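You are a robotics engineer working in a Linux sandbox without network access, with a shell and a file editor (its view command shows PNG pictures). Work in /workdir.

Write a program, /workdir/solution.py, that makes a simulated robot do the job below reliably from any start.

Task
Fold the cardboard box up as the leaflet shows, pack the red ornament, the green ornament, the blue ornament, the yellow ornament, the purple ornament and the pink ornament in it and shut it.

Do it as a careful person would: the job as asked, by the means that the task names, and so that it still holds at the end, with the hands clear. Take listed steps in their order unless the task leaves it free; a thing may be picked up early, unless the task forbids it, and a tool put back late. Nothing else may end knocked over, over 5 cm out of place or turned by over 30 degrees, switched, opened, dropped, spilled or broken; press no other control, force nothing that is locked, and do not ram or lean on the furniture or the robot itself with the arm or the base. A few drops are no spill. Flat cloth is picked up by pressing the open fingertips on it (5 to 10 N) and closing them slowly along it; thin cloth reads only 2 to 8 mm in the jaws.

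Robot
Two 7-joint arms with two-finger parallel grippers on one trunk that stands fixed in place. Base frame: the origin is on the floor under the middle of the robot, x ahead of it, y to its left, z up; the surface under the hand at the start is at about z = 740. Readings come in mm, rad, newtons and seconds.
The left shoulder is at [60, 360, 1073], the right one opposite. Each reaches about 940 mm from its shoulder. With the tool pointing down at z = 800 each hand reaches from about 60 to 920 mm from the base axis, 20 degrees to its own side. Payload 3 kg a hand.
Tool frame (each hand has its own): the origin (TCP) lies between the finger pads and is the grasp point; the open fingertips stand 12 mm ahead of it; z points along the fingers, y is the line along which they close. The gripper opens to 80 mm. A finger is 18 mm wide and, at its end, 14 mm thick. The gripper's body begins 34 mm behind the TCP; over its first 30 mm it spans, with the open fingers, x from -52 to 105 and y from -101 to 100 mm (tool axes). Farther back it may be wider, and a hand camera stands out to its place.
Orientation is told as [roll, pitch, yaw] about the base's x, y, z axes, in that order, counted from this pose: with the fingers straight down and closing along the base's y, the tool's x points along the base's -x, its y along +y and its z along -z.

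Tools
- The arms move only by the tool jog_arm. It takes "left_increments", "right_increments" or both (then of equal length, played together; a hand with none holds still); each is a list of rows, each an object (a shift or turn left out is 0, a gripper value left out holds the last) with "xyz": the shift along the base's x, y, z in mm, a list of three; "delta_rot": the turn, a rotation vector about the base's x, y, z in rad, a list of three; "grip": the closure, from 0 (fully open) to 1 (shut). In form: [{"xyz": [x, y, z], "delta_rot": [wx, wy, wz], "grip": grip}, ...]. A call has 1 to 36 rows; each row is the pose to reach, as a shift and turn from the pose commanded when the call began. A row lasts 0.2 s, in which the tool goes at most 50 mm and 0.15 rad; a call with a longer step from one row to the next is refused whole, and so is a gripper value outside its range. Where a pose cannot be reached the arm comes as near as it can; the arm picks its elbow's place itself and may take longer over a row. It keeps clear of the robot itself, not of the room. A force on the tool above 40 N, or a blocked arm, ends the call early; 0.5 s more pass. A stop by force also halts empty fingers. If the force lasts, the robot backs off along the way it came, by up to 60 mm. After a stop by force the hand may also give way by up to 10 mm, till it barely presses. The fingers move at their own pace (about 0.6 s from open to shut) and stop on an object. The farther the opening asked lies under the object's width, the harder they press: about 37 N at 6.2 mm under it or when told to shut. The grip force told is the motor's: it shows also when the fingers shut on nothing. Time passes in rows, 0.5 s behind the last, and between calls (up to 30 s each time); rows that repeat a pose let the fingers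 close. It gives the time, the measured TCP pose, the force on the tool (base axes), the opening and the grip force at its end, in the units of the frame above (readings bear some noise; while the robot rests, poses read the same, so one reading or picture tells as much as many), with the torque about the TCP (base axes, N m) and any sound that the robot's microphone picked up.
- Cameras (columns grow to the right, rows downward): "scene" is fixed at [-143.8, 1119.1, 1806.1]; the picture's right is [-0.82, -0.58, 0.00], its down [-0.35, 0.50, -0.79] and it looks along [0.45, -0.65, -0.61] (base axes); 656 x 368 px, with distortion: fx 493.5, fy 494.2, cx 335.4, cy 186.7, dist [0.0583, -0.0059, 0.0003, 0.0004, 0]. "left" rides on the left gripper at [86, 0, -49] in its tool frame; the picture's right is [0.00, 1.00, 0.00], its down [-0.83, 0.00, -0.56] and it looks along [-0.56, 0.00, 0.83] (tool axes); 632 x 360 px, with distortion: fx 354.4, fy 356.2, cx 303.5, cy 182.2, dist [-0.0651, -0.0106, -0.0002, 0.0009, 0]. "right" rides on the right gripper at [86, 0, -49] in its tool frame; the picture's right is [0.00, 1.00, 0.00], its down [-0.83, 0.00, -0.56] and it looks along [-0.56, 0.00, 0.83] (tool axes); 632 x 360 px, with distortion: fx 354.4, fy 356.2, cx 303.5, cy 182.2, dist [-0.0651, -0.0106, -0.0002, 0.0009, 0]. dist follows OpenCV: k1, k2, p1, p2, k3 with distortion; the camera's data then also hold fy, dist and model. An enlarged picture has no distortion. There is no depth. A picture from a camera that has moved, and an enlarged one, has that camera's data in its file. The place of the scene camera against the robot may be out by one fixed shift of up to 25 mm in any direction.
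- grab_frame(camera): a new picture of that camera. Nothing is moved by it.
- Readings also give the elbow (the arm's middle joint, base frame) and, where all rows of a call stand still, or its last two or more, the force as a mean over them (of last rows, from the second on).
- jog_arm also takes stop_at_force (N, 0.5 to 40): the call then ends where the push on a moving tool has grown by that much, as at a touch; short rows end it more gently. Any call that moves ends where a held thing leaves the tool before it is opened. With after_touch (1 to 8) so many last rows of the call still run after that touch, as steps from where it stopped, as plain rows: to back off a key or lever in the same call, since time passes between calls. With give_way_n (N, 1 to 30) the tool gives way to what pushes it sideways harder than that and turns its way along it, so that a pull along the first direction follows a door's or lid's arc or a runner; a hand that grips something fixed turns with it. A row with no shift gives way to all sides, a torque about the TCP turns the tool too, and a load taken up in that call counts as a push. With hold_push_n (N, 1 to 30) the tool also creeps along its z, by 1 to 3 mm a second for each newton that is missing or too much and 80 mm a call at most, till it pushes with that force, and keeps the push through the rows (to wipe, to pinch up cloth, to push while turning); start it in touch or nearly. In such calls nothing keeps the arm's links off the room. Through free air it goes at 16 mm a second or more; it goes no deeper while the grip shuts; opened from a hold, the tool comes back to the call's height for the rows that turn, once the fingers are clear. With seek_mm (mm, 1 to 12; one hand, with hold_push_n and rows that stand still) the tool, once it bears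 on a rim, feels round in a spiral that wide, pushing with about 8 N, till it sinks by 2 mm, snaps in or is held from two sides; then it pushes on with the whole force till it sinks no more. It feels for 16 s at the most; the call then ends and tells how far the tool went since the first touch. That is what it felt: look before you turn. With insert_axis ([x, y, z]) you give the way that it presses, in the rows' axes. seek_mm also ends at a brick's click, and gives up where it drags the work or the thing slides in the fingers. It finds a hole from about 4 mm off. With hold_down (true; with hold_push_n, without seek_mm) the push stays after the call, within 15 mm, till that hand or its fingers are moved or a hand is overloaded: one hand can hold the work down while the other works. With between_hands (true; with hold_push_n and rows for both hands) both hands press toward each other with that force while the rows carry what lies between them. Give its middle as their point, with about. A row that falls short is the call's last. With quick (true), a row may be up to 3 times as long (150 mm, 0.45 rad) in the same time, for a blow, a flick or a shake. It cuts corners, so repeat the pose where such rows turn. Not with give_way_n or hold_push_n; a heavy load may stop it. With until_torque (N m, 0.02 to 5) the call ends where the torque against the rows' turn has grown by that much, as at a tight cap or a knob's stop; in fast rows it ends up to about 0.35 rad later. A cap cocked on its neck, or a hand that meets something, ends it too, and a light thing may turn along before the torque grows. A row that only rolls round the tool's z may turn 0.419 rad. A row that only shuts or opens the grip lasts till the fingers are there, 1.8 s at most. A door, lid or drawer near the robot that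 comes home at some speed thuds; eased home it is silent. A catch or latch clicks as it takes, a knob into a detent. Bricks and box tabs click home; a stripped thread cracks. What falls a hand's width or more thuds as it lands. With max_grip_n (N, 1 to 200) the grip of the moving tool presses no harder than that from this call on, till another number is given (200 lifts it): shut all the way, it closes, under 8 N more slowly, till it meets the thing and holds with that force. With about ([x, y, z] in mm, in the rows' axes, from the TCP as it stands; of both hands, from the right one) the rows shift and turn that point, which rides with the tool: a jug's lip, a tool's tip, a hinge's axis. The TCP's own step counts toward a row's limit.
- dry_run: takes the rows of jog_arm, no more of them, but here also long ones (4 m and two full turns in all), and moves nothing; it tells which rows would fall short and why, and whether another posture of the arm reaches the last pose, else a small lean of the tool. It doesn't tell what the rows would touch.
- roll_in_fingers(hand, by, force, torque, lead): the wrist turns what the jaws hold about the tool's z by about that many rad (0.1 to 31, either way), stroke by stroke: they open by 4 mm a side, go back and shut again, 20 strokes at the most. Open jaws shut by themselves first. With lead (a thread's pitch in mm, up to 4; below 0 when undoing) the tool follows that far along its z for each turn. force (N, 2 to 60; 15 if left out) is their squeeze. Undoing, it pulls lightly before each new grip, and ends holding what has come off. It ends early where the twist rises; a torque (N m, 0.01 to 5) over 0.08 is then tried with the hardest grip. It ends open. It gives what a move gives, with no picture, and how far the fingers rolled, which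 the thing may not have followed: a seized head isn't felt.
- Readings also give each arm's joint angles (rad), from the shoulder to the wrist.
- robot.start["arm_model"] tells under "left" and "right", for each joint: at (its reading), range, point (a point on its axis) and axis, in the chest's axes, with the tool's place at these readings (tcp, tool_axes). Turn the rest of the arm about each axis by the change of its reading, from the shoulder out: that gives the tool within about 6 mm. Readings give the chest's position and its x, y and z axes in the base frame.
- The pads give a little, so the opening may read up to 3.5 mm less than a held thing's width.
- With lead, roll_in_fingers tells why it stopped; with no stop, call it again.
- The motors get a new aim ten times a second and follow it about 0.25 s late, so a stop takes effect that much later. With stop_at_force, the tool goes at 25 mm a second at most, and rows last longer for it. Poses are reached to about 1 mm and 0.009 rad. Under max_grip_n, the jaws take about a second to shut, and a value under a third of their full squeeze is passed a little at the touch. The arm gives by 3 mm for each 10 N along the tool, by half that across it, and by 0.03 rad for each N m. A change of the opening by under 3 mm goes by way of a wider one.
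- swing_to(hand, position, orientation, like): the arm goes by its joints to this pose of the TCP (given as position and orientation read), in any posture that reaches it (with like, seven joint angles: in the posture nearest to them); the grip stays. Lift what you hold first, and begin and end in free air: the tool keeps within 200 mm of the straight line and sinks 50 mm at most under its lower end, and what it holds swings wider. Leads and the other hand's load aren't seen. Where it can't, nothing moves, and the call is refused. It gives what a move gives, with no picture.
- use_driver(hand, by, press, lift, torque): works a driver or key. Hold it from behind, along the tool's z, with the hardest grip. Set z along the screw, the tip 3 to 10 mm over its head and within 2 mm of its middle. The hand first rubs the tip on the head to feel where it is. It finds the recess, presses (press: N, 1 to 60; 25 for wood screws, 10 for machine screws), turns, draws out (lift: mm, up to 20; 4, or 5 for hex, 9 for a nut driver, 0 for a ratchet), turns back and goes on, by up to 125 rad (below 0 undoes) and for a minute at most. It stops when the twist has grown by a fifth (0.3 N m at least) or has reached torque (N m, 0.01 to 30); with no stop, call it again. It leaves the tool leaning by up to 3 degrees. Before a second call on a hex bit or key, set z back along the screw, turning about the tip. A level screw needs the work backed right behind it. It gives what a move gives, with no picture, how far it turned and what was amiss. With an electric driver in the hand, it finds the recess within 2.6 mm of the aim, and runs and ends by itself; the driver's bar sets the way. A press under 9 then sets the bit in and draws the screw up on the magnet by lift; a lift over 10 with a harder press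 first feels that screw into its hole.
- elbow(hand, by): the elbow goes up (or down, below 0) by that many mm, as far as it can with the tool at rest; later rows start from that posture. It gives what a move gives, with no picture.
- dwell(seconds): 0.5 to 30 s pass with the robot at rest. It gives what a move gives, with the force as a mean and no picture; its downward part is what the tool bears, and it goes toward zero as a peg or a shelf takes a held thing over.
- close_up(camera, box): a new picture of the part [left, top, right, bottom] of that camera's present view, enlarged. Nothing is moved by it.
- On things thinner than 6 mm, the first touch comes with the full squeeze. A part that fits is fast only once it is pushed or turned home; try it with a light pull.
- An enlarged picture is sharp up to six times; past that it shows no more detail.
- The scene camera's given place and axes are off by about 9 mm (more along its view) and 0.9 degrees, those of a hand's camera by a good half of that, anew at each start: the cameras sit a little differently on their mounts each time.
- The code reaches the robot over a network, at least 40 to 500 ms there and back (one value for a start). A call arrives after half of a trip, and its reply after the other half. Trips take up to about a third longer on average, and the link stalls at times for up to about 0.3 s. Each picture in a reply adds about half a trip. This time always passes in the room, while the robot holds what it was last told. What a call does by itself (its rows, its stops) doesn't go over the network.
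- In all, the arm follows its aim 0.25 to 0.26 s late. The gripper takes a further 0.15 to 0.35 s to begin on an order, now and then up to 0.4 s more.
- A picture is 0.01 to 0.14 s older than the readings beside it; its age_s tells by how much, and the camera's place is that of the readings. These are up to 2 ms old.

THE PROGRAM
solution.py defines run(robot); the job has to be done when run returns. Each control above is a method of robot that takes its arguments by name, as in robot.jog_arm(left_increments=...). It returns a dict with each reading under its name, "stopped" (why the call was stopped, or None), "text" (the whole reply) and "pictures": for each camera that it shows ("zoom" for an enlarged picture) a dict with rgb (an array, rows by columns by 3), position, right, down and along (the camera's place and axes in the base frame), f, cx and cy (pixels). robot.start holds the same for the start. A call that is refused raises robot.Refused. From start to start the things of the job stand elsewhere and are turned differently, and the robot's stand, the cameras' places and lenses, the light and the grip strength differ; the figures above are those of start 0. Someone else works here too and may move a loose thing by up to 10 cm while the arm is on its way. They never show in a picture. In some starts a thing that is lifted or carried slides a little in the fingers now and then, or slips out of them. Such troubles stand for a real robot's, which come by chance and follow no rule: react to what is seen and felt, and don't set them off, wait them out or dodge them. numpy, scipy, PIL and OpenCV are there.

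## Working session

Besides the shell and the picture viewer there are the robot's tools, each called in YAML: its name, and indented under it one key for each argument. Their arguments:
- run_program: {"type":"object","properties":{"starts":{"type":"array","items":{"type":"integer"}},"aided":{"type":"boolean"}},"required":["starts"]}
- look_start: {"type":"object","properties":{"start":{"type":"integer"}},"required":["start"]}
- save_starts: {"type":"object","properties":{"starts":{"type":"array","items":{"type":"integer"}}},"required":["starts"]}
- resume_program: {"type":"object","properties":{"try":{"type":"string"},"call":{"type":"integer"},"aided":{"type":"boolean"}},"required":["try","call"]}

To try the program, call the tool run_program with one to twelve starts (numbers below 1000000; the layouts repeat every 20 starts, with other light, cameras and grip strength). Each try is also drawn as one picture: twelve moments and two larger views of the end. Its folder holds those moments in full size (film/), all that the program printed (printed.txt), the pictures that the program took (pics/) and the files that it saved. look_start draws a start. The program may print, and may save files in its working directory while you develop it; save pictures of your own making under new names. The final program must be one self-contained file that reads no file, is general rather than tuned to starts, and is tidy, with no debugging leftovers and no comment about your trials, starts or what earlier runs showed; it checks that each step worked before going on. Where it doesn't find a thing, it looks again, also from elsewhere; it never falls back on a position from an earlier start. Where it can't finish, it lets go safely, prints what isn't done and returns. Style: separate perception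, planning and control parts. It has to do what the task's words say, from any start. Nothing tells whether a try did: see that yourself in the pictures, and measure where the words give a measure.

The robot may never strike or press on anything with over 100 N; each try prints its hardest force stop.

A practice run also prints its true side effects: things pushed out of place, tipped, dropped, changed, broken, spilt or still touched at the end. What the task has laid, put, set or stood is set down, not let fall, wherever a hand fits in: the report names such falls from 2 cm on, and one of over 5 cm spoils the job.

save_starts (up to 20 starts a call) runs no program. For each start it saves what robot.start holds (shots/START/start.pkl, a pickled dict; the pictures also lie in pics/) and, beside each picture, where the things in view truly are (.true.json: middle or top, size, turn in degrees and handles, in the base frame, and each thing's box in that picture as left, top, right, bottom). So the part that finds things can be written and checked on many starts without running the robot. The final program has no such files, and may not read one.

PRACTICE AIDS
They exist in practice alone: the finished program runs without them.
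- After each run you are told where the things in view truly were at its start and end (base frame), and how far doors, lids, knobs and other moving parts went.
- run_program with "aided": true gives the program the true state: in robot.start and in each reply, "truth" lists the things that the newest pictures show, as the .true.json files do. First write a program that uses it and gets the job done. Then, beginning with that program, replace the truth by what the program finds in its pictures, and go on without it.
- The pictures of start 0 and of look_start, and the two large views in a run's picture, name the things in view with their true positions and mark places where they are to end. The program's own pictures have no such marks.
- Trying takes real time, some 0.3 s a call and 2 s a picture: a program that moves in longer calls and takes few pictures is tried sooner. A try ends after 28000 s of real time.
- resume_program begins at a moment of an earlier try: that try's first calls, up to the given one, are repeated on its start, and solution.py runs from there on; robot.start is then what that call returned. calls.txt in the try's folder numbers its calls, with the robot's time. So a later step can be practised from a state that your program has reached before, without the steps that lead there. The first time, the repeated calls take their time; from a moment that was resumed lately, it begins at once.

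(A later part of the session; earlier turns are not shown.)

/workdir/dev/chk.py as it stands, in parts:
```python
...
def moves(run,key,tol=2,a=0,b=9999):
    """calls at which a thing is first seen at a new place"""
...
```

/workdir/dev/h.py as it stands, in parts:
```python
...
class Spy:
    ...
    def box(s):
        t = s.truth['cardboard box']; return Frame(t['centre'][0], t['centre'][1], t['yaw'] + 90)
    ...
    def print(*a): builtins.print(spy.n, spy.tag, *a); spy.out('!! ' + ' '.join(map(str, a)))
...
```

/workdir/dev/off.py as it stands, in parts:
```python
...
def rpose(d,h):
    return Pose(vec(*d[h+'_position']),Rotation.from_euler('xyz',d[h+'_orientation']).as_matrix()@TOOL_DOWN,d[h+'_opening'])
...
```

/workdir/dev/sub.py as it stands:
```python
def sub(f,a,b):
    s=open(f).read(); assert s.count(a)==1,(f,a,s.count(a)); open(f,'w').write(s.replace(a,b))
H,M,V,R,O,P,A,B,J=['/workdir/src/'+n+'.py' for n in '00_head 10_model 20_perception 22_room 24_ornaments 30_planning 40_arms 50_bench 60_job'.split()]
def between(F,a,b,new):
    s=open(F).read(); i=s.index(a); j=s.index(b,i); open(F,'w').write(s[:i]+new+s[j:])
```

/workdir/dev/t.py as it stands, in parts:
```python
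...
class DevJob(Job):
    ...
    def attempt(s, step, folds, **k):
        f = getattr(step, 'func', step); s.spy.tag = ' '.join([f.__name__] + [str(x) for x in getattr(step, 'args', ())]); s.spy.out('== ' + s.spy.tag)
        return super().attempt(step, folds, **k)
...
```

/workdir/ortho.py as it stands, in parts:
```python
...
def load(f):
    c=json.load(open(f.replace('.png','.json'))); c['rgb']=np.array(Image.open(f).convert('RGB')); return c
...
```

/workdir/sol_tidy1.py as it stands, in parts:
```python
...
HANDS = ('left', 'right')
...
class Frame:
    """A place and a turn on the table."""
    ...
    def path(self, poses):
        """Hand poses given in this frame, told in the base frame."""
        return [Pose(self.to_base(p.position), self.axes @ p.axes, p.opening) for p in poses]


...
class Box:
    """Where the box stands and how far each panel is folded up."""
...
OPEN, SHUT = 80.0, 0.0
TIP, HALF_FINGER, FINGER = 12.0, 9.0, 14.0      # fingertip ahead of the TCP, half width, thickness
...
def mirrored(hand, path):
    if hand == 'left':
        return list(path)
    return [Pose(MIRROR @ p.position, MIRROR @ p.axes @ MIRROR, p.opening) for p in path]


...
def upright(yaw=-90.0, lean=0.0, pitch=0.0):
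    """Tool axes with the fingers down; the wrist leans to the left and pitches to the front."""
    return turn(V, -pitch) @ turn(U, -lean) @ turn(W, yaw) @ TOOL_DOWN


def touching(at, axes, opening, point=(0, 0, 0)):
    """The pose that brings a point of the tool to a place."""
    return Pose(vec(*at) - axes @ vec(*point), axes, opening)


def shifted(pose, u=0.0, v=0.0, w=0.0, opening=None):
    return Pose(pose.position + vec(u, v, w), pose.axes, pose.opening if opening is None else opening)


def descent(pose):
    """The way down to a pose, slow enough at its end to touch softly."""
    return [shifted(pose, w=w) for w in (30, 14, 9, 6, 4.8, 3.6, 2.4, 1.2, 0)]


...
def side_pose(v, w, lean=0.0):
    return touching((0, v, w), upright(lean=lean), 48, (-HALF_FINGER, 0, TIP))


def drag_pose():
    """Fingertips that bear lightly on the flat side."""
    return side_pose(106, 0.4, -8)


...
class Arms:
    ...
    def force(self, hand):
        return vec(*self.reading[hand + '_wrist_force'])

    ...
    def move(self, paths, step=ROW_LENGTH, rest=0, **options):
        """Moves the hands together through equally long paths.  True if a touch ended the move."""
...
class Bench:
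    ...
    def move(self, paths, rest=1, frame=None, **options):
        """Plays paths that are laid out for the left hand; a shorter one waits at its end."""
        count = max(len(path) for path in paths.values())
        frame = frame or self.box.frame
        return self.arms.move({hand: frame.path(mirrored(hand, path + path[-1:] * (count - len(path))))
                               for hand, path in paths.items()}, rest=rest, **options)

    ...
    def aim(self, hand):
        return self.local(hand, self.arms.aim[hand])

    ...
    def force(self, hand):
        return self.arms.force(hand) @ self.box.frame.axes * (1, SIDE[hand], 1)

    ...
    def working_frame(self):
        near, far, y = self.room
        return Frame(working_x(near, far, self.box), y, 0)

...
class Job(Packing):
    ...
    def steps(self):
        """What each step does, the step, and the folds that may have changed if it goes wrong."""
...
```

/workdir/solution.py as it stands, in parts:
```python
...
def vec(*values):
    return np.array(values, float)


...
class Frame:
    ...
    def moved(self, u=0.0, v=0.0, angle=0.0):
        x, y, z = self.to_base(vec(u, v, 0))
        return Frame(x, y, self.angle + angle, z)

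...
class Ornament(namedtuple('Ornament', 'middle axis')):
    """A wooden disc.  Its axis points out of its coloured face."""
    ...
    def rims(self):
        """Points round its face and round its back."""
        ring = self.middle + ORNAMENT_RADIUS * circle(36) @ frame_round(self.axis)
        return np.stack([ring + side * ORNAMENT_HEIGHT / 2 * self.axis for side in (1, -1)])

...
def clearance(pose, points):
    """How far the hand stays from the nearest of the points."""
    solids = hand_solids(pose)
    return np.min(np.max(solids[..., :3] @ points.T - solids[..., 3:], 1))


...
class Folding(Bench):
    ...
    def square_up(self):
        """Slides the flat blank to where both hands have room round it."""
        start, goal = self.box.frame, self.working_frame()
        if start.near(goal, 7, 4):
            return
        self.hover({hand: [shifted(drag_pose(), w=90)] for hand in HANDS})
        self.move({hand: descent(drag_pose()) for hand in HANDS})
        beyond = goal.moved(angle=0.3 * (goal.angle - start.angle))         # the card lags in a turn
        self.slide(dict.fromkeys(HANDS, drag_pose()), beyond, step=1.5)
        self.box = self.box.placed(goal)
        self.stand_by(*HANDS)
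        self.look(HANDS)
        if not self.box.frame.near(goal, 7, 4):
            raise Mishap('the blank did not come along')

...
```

```bash
cd /workdir; cat > dev/d5.py <<'E'
def main(robot):
    J = DevJob(robot); A = J.arms
    A.move({h: [shifted(A.pose(h), w=20, opening=48)] for h in HANDS}, rest=1)
    variants = dict(
        shut=touching((0, 106, 0.4), upright(lean=-8), SHUT, (-HALF_FINGER, 0, TIP)),
        corner=touching((0, 106, 0.4), upright(-80, lean=-6, pitch=-5), SHUT, (-HALF_FINGER, FINGER, TIP)),
        corner2=touching((0, 106, 0.4), upright(-80, lean=-6, pitch=5), SHUT, (-HALF_FINGER, -FINGER, TIP)),
        base=drag_pose())
    for name, pose in variants.items():
        J.box = Box(robot.box()); res = []
        J.move({h: [shifted(pose, w=20)] for h in HANDS}, rest=4); J.move({h: descent(pose)[1:] for h in HANDS})
        for x in (450, 400) * 5:
            n = 0; goal = Frame(x, 158, -8)
            for _ in range(5):
                try:
                    A.move({h: goal.path(mirrored(h, [pose])) for h in HANDS}, step=4, rest=1); break
                except Mishap as e:
                    n += 1; A.move({h: [shifted(A.aim[h], w=goal.path([pose])[0].position[2] - A.aim[h].position[2])] for h in HANDS}, step=1, rest=1)
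            B = robot.box(); res.append('%.0f%s %.0f,%.0f' % (A.force('left')[2], '!' * n, B.origin[0], B.angle))
        print(name, res)
        A.move({h: [shifted(A.aim[h], w=20)] for h in HANDS}, rest=1)
E
./mk2 dev/t.py dev/d5.py
```

```text
(no output)
```

resume_program:
  try: "095_start106"
  call: 12
  aided: true

```text
start 106: the program ran to its end; ended at 198 s after 71 calls; force stops 9, the hardest at 40 N; side effects: none; picture: runs/098_start106/film.png
truly, at the start (base frame, mm): cardboard box middle [388.0, 148.0, 741.0], turned -103.0 degrees; red ornament middle [403.0, -45.0, 754.0], turned -91.0 degrees; cardboard box inside top [389.0, 147.0, 743.0], turned -103.0 degrees; green ornament middle [402.0, -121.0, 754.0], turned -74.0 degrees; blue ornament middle [479.0, -46.0, 754.0], turned -57.0 degrees; yellow ornament middle [479.0, -122.0, 754.0], turned -40.0 degrees; purple ornament middle [555.0, -47.0, 754.0], turned -23.0 degrees; pink ornament middle [554.0, -123.0, 754.0], turned -6.0 degrees; folded red t-shirt middle [663.0, -272.0, 770.0], turned -89.0 degrees; folded red t-shirt middle [657.0, -268.0, 750.0], turned -91.0 degrees; cardboard box left lid wing middle [579.0, 204.0, 741.0], turned to 0.0 degrees (shut 90.0, open 0.0); blue t-shirt middle [427.0, -310.0, 766.0]; cardboard box lid flap middle [633.0, 93.0, 741.0], turned to 0.0 degrees (shut 90.0, open 0.0); box leaflet middle [839.0, 89.0, 873.0], turned -92.0 degrees; cardboard box lid middle [556.0, 110.0, 741.0], turned to -0.0 degrees (shut 90.0, open 0.0); grey tray middle [418.0, -310.0, 760.0], turned 90.0 degrees
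truly, at the end (base frame, mm): cardboard box middle [417.0, 161.0, 742.0], turned -98.0 degrees; red ornament middle [403.0, -45.0, 754.0], turned -91.0 degrees; cardboard box inside top [418.0, 160.0, 743.0], turned -98.0 degrees; cardboard box left side middle [432.0, 266.0, 742.0], turned to -0.0 degrees (shut 90.0, open 0.0); cardboard box right side middle [402.0, 55.0, 742.0], turned to -0.0 degrees (shut 90.0, open 0.0); cardboard box left front ear middle [342.0, 278.0, 742.0], turned to 1.1 degrees (shut 90.0, open 0.0); cardboard box right front ear middle [313.0, 68.0, 742.0], turned to 1.1 degrees (shut 90.0, open 0.0); cardboard box left back ear middle [519.0, 253.0, 742.0], turned to 1.3 degrees (shut 90.0, open 0.0); cardboard box right back ear middle [489.0, 44.0, 742.0], turned to 1.4 degrees (shut 90.0, open 0.0); cardboard box front wall middle [329.0, 173.0, 742.0], turned to 0.2 degrees (shut 90.0, open 0.0); cardboard box wall top middle [306.0, 176.0, 742.0], turned to -0.0 degrees (shut 90.0, open 0.0); cardboard box back wall middle [505.0, 148.0, 742.0], turned to 0.0 degrees (shut 90.0, open 0.0); drying board middle [479.0, -84.0, 743.0], turned -91.0 degrees; cardboard box inner wall middle [284.0, 179.0, 742.0], turned to -0.0 degrees (shut 90.0, open 0.0); green t-shirt middle [451.0, 434.0, 766.0]; cream tray middle [460.0, 435.0, 760.0], turned -90.0 degrees
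truly, parts that move: cardboard box left lid wing turns from 90 (shut) to 0 (open) degrees: 0 at the start, 0 to 0 on the way, 0 at the end; cardboard box lid flap turns from 90 (shut) to 0 (open) degrees: 0 at the start, 0 to 0 on the way, 0 at the end; cardboard box lid turns from 90 (shut) to 0 (open) degrees: -0 at the start, -0 to -0 on the way, -0 at the end; cardboard box right side turns from 90 (shut) to 0 (open) degrees: -0 at the start, -0.1 to -0 on the way, -0 at the end; cardboard box left side turns from 90 (shut) to 0 (open) degrees: -0 at the start, -0.1 to -0 on the way, -0 at the end; cardboard box left back ear turns from 90 (shut) to 0 (open) degrees: 0.1 at the start, 0.1 to 1.4 on the way, 1.3 at the end; cardboard box right back ear turns from 90 (shut) to 0 (open) degrees: 0.1 at the start, 0.1 to 1.4 on the way, 1.4 at the end; cardboard box right front ear turns from 90 (shut) to 0 (open) degrees: 0 at the start, 0 to 1.4 on the way, 1.1 at the end
23  shut ['9! 448,-8', '7 405,-7', '10! 453,-7', '9 410,-7', '10 455,-8', '10 412,-8', '10!! 458,-7', '9 415,-7', '9! 460,-7', '11 419,-7']
38  corner ['6 446,-8', '7 404,-8', '8 447,-8', '6 405,-8', '8! 450,-9', '7 408,-9', '8 450,-9', '8 407,-8', '8 450,-9', '8 408,-9']
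51  corner2 ['10 446,-8', '6 402,-8', '8 448,-8', '6 404,-9', '6 448,-9', '6 404,-9', '6 449,-9', '7 405,-8', '8 450,-8', '8 406,-8']
70  base ['9 444,-8', '9 404,-8', '10! 446,-8', '10 408,-8', '10 448,-8', '10 409,-8', '11!! 454,-8', '8 414,-8', '9 456,-8', '10 417,-8']
```

```bash
cd /workdir; cat > /tmp/e.py <<'E'
exec(open('/workdir/dev/sub.py').read())
sub(P,'''    """Fingertips that bear lightly on the flat side."""
    return side_pose(106, 0.4, -8)''','''    """One corner of a fingertip bears lightly on the flat side."""
    return touching((0, 106, 0.4), upright(-80, -6, 5), SHUT, (-HALF_FINGER, -FINGER, TIP))''')
sub(J,"tries=5","tries=6")
E
python3 /tmp/e.py; cat > dev/d5.py <<'E'
def main(robot):
    J = DevJob(robot); S = J.steps()
    J.attempt(*S[0][1:]); a = robot.box(); g = J.working_frame()
    look = J.look
    def look2(*x):
        look(*x); b = robot.box(); print('from', a.origin[:2], '%.1f' % a.angle, 'goal', g.origin[:2], 'off', b.origin[:2] - g.origin[:2], '%.1f' % b.angle)
    J.look = look2
    J.attempt(*S[1][1:])
E
./mk2 dev/t.py dev/d5.py
```

```text
(no output)
```

run_program:
  starts: [106,89,103,85]
  aided: true

```text
start 106: the program ran to its end; ended at 41 s after 20 calls; force stops 0; side effects: none; picture: runs/099_start106/film.png
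truly, at the start (base frame, mm): cardboard box middle [388.0, 148.0, 741.0], turned -103.0 degrees; red ornament middle [403.0, -45.0, 754.0], turned -91.0 degrees; cardboard box inside top [389.0, 147.0, 743.0], turned -103.0 degrees; green ornament middle [402.0, -121.0, 754.0], turned -74.0 degrees; blue ornament middle [479.0, -46.0, 754.0], turned -57.0 degrees; yellow ornament middle [479.0, -122.0, 754.0], turned -40.0 degrees; purple ornament middle [555.0, -47.0, 754.0], turned -23.0 degrees; pink ornament middle [554.0, -123.0, 754.0], turned -6.0 degrees; folded red t-shirt middle [663.0, -272.0, 770.0], turned -89.0 degrees; folded red t-shirt middle [657.0, -268.0, 750.0], turned -91.0 degrees; cardboard box left lid wing middle [579.0, 204.0, 741.0], turned to 0.0 degrees (shut 90.0, open 0.0); blue t-shirt middle [427.0, -310.0, 766.0]; cardboard box lid flap middle [633.0, 93.0, 741.0], turned to 0.0 degrees (shut 90.0, open 0.0); box leaflet middle [839.0, 89.0, 873.0], turned -92.0 degrees; cardboard box lid middle [556.0, 110.0, 741.0], turned to -0.0 degrees (shut 90.0, open 0.0); grey tray middle [418.0, -310.0, 760.0], turned 90.0 degrees
truly, at the end (base frame, mm): cardboard box middle [461.0, 152.0, 742.0], turned -88.0 degrees; red ornament middle [418.0, -71.0, 754.0], turned -83.0 degrees; cardboard box inside top [463.0, 152.0, 743.0], turned -88.0 degrees; green ornament middle [402.0, -121.0, 754.0], turned -74.0 degrees; blue ornament middle [479.0, -46.0, 754.0], turned -57.0 degrees; yellow ornament middle [479.0, -122.0, 754.0], turned -40.0 degrees; purple ornament middle [555.0, -47.0, 754.0], turned -23.0 degrees; pink ornament middle [554.0, -123.0, 754.0], turned -6.0 degrees; cardboard box right side middle [465.0, 46.0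, 742.0], turned to -0.0 degrees (shut 90.0, open 0.0); cardboard box left side middle [456.0, 258.0, 742.0], turned to -0.0 degrees (shut 90.0, open 0.0); cardboard box left back ear middle [544.0, 262.0, 742.0], turned to 0.2 degrees (shut 90.0, open 0.0); cardboard box right back ear middle [553.0, 50.0, 742.0], turned to 0.2 degrees (shut 90.0, open 0.0); drying board middle [479.0, -84.0, 743.0], turned -91.0 degrees; cardboard box right front ear middle [376.0, 43.0, 742.0], turned to 0.1 degrees (shut 90.0, open 0.0); cardboard box left front ear middle [367.0, 254.0, 742.0], turned to 0.1 degrees (shut 90.0, open 0.0); green t-shirt middle [451.0, 434.0, 766.0]
truly, parts that move: cardboard box left lid wing turns from 90 (shut) to 0 (open) degrees: 0 at the start, 0 to 0 on the way, 0 at the end; cardboard box lid flap turns from 90 (shut) to 0 (open) degrees: 0 at the start, 0 to 0 on the way, 0 at the end; cardboard box lid turns from 90 (shut) to 0 (open) degrees: -0 at the start, -0 to -0 on the way, -0 at the end; cardboard box right lid wing turns from 90 (shut) to 0 (open) degrees: 0 at the start, 0 to 0 on the way, 0 at the end; cardboard box right back ear turns from 90 (shut) to 0 (open) degrees: 0 at the start, 0 to 0.2 on the way, 0.2 at the end; cardboard box right side turns from 90 (shut) to 0 (open) degrees: 0 at the start, 0 to 0 on the way, -0 at the end; cardboard box left front ear turns from 90 (shut) to 0 (open) degrees: 0 at the start, 0 to 0.1 on the way, 0.1 at the end; cardboard box left side turns from 90 (shut) to 0 (open) degrees: 0 at the start, 0 to 0 on the way, -0 at the end
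20 square_up from [388. 148.] -13.0 goal [465.  152.4] off [-4.  -0.4] 2.0

start 89: the program ran to its end; ended at 34 s after 19 calls; force stops 0; side effects: none; picture: runs/099_start89/film.png
truly, at the start (base frame, mm): cardboard box middle [432.0, 150.0, 741.0], turned -78.0 degrees; red ornament middle [419.0, -43.0, 754.0], turned -91.0 degrees; cardboard box inside top [433.0, 150.0, 743.0], turned -78.0 degrees; green ornament middle [418.0, -119.0, 754.0], turned -74.0 degrees; blue ornament middle [495.0, -44.0, 754.0], turned -57.0 degrees; yellow ornament middle [494.0, -120.0, 754.0], turned -40.0 degrees; purple ornament middle [571.0, -45.0, 754.0], turned -23.0 degrees; pink ornament middle [570.0, -121.0, 754.0], turned -6.0 degrees; folded red t-shirt middle [663.0, -272.0, 770.0], turned -89.0 degrees; folded red t-shirt middle [657.0, -268.0, 750.0], turned -91.0 degrees; blue t-shirt middle [427.0, -310.0, 766.0]; grey tray middle [418.0, -310.0, 760.0], turned 90.0 degrees; cardboard box lid middle [600.0, 185.0, 741.0], turned to 0.0 degrees (shut 90.0, open 0.0); cardboard box lid flap middle [678.0, 201.0, 741.0], turned to 0.0 degrees (shut 90.0, open 0.0); cardboard box left lid wing middle [583.0, 280.0, 741.0], turned to 0.0 degrees (shut 90.0, open 0.0); cardboard box back wall middle [519.0, 168.0, 741.0], turned to -0.0 degrees (shut 90.0, open 0.0)
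truly, at the end (base frame, mm): cardboard box middle [457.0, 155.0, 742.0], turned -92.0 degrees; red ornament middle [419.0, -43.0, 754.0], turned -91.0 degrees; cardboard box inside top [459.0, 155.0, 743.0], turned -92.0 degrees; green ornament middle [418.0, -119.0, 754.0], turned -74.0 degrees; blue ornament middle [495.0, -44.0, 754.0], turned -57.0 degrees; yellow ornament middle [494.0, -120.0, 754.0], turned -40.0 degrees; purple ornament middle [571.0, -45.0, 754.0], turned -23.0 degrees; pink ornament middle [570.0, -121.0, 754.0], turned -6.0 degrees; cardboard box left side middle [461.0, 261.0, 741.0], turned to -0.0 degrees (shut 90.0, open 0.0); cardboard box right side middle [453.0, 49.0, 741.0], turned to 0.0 degrees (shut 90.0, open 0.0); cardboard box right back ear middle [541.0, 46.0, 742.0], turned to 0.2 degrees (shut 90.0, open 0.0); cardboard box left back ear middle [549.0, 257.0, 742.0], turned to 0.2 degrees (shut 90.0, open 0.0); drying board middle [495.0, -82.0, 743.0], turned -91.0 degrees; cardboard box left front ear middle [371.0, 264.0, 742.0], turned to 0.1 degrees (shut 90.0, open 0.0); cardboard box right front ear middle [364.0, 52.0, 742.0], turned to 0.1 degrees (shut 90.0, open 0.0); green t-shirt middle [451.0, 434.0, 766.0]
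truly, parts that move: cardboard box lid turns from 90 (shut) to 0 (open) degrees: 0 at the start, 0 to 0 on the way, 0 at the end; cardboard box lid flap turns from 90 (shut) to 0 (open) degrees: 0 at the start, 0 to 0 on the way, 0 at the end; cardboard box left lid wing turns from 90 (shut) to 0 (open) degrees: 0 at the start, 0 to 0 on the way, 0 at the end; cardboard box back wall turns from 90 (shut) to 0 (open) degrees: -0 at the start, -0 to -0 on the way, 0 at the end; cardboard box inner wall turns from 90 (shut) to 0 (open) degrees: 0 at the start, 0 to 0 on the way, 0 at the end; cardboard box wall top turns from 90 (shut) to 0 (open) degrees: -0 at the start, -0 to -0 on the way, -0 at the end; cardboard box front wall turns from 90 (shut) to 0 (open) degrees: -0 at the start, -0 to -0 on the way, -0 at the end; cardboard box right front ear turns from 90 (shut) to 0 (open) degrees: 0 at the start, 0 to 0.1 on the way, 0.1 at the end
19 square_up from [432. 150.] 12.0 goal [458.9 152.9] off [-1.9  2.1] -2.0

start 103: the program ran to its end; ended at 34 s after 18 calls; force stops 0; side effects: none; picture: runs/099_start103/film.png
truly, at the start (base frame, mm): cardboard box middle [524.0, 150.0, 741.0], turned -96.0 degrees; red ornament middle [423.0, -48.0, 754.0], turned -90.0 degrees; cardboard box inside top [525.0, 150.0, 743.0], turned -96.0 degrees; green ornament middle [423.0, -124.0, 754.0], turned -73.0 degrees; blue ornament middle [499.0, -48.0, 754.0], turned -56.0 degrees; yellow ornament middle [499.0, -124.0, 754.0], turned -39.0 degrees; purple ornament middle [575.0, -48.0, 754.0], turned -22.0 degrees; pink ornament middle [575.0, -124.0, 754.0], turned -5.0 degrees; blue t-shirt middle [477.0, -310.0, 766.0]; drying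 board middle [499.0, -86.0, 743.0], turned -90.0 degrees; grey tray middle [468.0, -310.0, 760.0], turned 90.0 degrees; cardboard box left side middle [536.0, 256.0, 741.0], turned to 0.0 degrees (shut 90.0, open 0.0); cardboard box left front ear middle [446.0, 265.0, 741.0], turned to -0.0 degrees (shut 90.0, open 0.0); cardboard box left back ear middle [623.0, 245.0, 741.0], turned to 0.0 degrees (shut 90.0, open 0.0); folded red t-shirt middle [713.0, -272.0, 770.0], turned -89.0 degrees; cardboard box front wall middle [435.0, 160.0, 741.0], turned to -0.0 degrees (shut 90.0, open 0.0)
truly, at the end (base frame, mm): cardboard box middle [496.0, 150.0, 742.0], turned -89.0 degrees; red ornament middle [423.0, -48.0, 754.0], turned -90.0 degrees; cardboard box inside top [497.0, 150.0, 743.0], turned -89.0 degrees; green ornament middle [423.0, -124.0, 754.0], turned -73.0 degrees; blue ornament middle [499.0, -48.0, 754.0], turned -56.0 degrees; yellow ornament middle [499.0, -124.0, 754.0], turned -39.0 degrees; purple ornament middle [575.0, -48.0, 754.0], turned -22.0 degrees; pink ornament middle [575.0, -124.0, 754.0], turned -5.0 degrees; cardboard box right side middle [497.0, 44.0, 742.0], turned to -0.0 degrees (shut 90.0, open 0.0); cardboard box left side middle [494.0, 256.0, 742.0], turned to 0.0 degrees (shut 90.0, open 0.0); cardboard box left back ear middle [582.0, 257.0, 742.0], turned to 0.1 degrees (shut 90.0, open 0.0); cardboard box right back ear middle [585.0, 45.0, 742.0], turned to 0.2 degrees (shut 90.0, open 0.0); cardboard box right front ear middle [407.0, 43.0, 742.0], turned to 0.1 degrees (shut 90.0, open 0.0); drying board middle [499.0, -86.0, 743.0], turned -90.0 degrees; cardboard box left front ear middle [405.0, 255.0, 742.0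], turned to 0.1 degrees (shut 90.0, open 0.0); green t-shirt middle [501.0, 434.0, 766.0]
truly, parts that move: cardboard box left side turns from 90 (shut) to 0 (open) degrees: 0 at the start, 0 to 0 on the way, 0 at the end; cardboard box left front ear turns from 90 (shut) to 0 (open) degrees: -0 at the start, -0 to 0.1 on the way, 0.1 at the end; cardboard box left back ear turns from 90 (shut) to 0 (open) degrees: 0 at the start, 0 to 0.1 on the way, 0.1 at the end; cardboard box front wall turns from 90 (shut) to 0 (open) degrees: -0 at the start, -0 to -0 on the way, -0 at the end; cardboard box right side turns from 90 (shut) to 0 (open) degrees: 0 at the start, 0 to 0 on the way, -0 at the end; cardboard box right back ear turns from 90 (shut) to 0 (open) degrees: 0 at the start, 0 to 0.2 on the way, 0.2 at the end; cardboard box right front ear turns from 90 (shut) to 0 (open) degrees: -0 at the start, -0 to 0.1 on the way, 0.1 at the end; cardboard box back wall turns from 90 (shut) to 0 (open) degrees: 0 at the start, 0 to 0 on the way, 0 at the end
18 square_up from [524. 150.] -6.0 goal [495.  150.2] off [ 1.  -0.2] 1.0

start 85: the program ran to its end; ended at 39 s after 19 calls; force stops 0; side effects: none; picture: runs/099_start85/film.png
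truly, at the start (base frame, mm): cardboard box middle [609.0, 150.0, 741.0], turned -77.0 degrees; red ornament middle [462.0, -34.0, 754.0], turned -96.0 degrees; cardboard box inside top [611.0, 150.0, 743.0], turned -77.0 degrees; green ornament middle [454.0, -109.0, 754.0], turned -79.0 degrees; blue ornament middle [538.0, -41.0, 754.0], turned -62.0 degrees; yellow ornament middle [530.0, -117.0, 754.0], turned -45.0 degrees; purple ornament middle [613.0, -49.0, 754.0], turned -28.0 degrees; pink ornament middle [606.0, -125.0, 754.0], turned -11.0 degrees; blue t-shirt middle [577.0, -310.0, 766.0]; grey tray middle [568.0, -310.0, 760.0], turned 90.0 degrees; folded red t-shirt middle [813.0, -272.0, 770.0], turned -89.0 degrees; drying board middle [534.0, -79.0, 743.0], turned -96.0 degrees; cardboard box left side middle [585.0, 253.0, 741.0], turned to 0.0 degrees (shut 90.0, open 0.0); folded red t-shirt middle [807.0, -268.0, 750.0], turned -91.0 degrees; cardboard box left back ear middle [671.0, 273.0, 741.0], turned to 0.0 degrees (shut 90.0, open 0.0); cardboard box left front ear middle [497.0, 232.0, 741.0], turned to 0.0 degrees (shut 90.0, open 0.0)
truly, at the end (base frame, mm): cardboard box middle [585.0, 154.0, 742.0], turned -92.0 degrees; red ornament middle [462.0, -34.0, 754.0], turned -96.0 degrees; cardboard box inside top [586.0, 154.0, 743.0], turned -92.0 degrees; green ornament middle [454.0, -109.0, 754.0], turned -79.0 degrees; blue ornament middle [538.0, -41.0, 754.0], turned -62.0 degrees; yellow ornament middle [530.0, -117.0, 754.0], turned -45.0 degrees; purple ornament middle [613.0, -49.0, 754.0], turned -28.0 degrees; pink ornament middle [606.0, -125.0, 754.0], turned -11.0 degrees; cardboard box left side middle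 [589.0, 260.0, 742.0], turned to -0.0 degrees (shut 90.0, open 0.0); cardboard box right side middle [580.0, 48.0, 741.0], turned to -0.0 degrees (shut 90.0, open 0.0); cardboard box right back ear middle [668.0, 44.0, 742.0], turned to 0.1 degrees (shut 90.0, open 0.0); cardboard box left back ear middle [677.0, 256.0, 742.0], turned to 0.2 degrees (shut 90.0, open 0.0); cardboard box left front ear middle [499.0, 263.0, 742.0], turned to 0.1 degrees (shut 90.0, open 0.0); cardboard box right front ear middle [490.0, 52.0, 742.0], turned to 0.1 degrees (shut 90.0, open 0.0); green t-shirt middle [601.0, 434.0, 766.0]; drying board middle [534.0, -79.0, 743.0], turned -96.0 degrees
truly, parts that move: cardboard box left side turns from 90 (shut) to 0 (open) degrees: 0 at the start, 0 to 0 on the way, -0 at the end; cardboard box left back ear turns from 90 (shut) to 0 (open) degrees: 0 at the start, 0 to 0.2 on the way, 0.2 at the end; cardboard box left front ear turns from 90 (shut) to 0 (open) degrees: 0 at the start, 0 to 0.1 on the way, 0.1 at the end; cardboard box right front ear turns from 90 (shut) to 0 (open) degrees: 0 at the start, 0 to 0.1 on the way, 0.1 at the end; cardboard box right side turns from 90 (shut) to 0 (open) degrees: 0 at the start, 0 to 0 on the way, -0 at the end; cardboard box right back ear turns from 90 (shut) to 0 (open) degrees: 0 at the start, 0 to 0.1 on the way, 0.1 at the end; cardboard box back wall turns from 90 (shut) to 0 (open) degrees: -0 at the start, -0 to -0 on the way, 0 at the end; cardboard box left lid wing turns from 90 (shut) to 0 (open) degrees: 0 at the start, 0 to 0 on the way, 0 at the end
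19 square_up from [609. 150.] 13.0 goal [582.9 153.7] off [2.1 0.3] -2.0
```

```bash
cd /workdir; cat > /tmp/a.py <<'E'
exec(open('/workdir/dev/chk.py').read())
moves('099_start106','red ornament')
L=load('099_start106')
for n,tag,name,kw,d in L[9:]:
    t=[t for t in d.get('truth') or [] if t['name']=='red ornament']
    if t:
        o=Ornament(vec(*t[0]['centre']),W); print(n,name,t[0]['centre'],d['right_position'],'clear %.0f'%clearance(rpose(d,'right'),np.concatenate(o.rims())),d['right_wrist_force'])
E
timeout 100 python3 /tmp/a.py; cat > /tmp/e.py <<'E'
exec(open('/workdir/dev/sub.py').read())
sub(J,"beyond = goal.moved(angle=0.3 * (goal.angle - start.angle))         # the card lags in a turn","beyond = goal.moved(angle=0.12 * (goal.angle - start.angle))        # the card lags in a turn")
E
python3 /tmp/e.py; ./mk2; cp solution.py sol_tidy2.py; python3 dev/unused.py
```

```text
red ornament None->0  [403. -45. 754.] tilt 0
red ornament 11->12 square_up [418. -71. 754.] tilt 0
9 jog_arm [403.0, -45.0, 754.0] [372.5, 30.4, 846.0] clear 79 [0.2, -0.2, 0.3]
unused def run
Traceback (most recent call last):
  File "/tmp/a.py", line 7, in <module>
    o=Ornament(vec(*t[0]['centre']),W); print(n,name,t[0]['centre'],d['right_position'],'clear %.0f'%clearance(rpose(d,'right'),np.concatenate(o.rims())),d['right_wrist_force'])
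                                                                    ~^^^^^^^^^^^^^^^^^^
KeyError: 'right_position'
```

```bash
cd /workdir; cat > /tmp/a.py <<'E'
exec(open('/workdir/dev/chk.py').read())
L=load('099_start106'); o=Ornament(vec(403,-45,754),W)
for n,tag,name,kw,d in L[9:14]:
    if name=='jog_arm': print(n,d['right_position'],'clear %.0f'%clearance(rpose(d,'right'),np.concatenate(o.rims())),d['right_wrist_force'],[l for l in d['text'].split('\n') if l.startswith('heard')])
for r in ('092_start80','092_start86','093_start82','093_start84','093_start89'):
    print(r); moves(r,'red ornament',5,0,255)
E
timeout 200 python3 /tmp/a.py
```

```text
9 [372.5, 30.4, 846.0] clear 79 [0.2, -0.2, 0.3] []
12 [373.5, 32.4, 756.3] clear 32 [-0.3, -1.6, 4.9] []
13 [416.7, 37.8, 756.1] clear 32 [-3.0, -0.3, 6.8] []
092_start80
red ornament None->0  [434. -52. 754.] tilt 0
red ornament 249->250 pack red [475. -89. 754.] tilt 0
092_start86
red ornament None->0  [403. -45. 754.] tilt 0
093_start82
red ornament None->0  [334. -52. 754.] tilt 0
093_start84
red ornament None->0  [364. -40. 754.] tilt 0
093_start89
red ornament None->0  [419. -43. 754.] tilt 0
```

```bash
cd /workdir; cmp solution.py sol_tidy2.py; tail -3 solution.py
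```

```text
                job.let_go()
            return
    print('The box is folded, packed and shut.')
```

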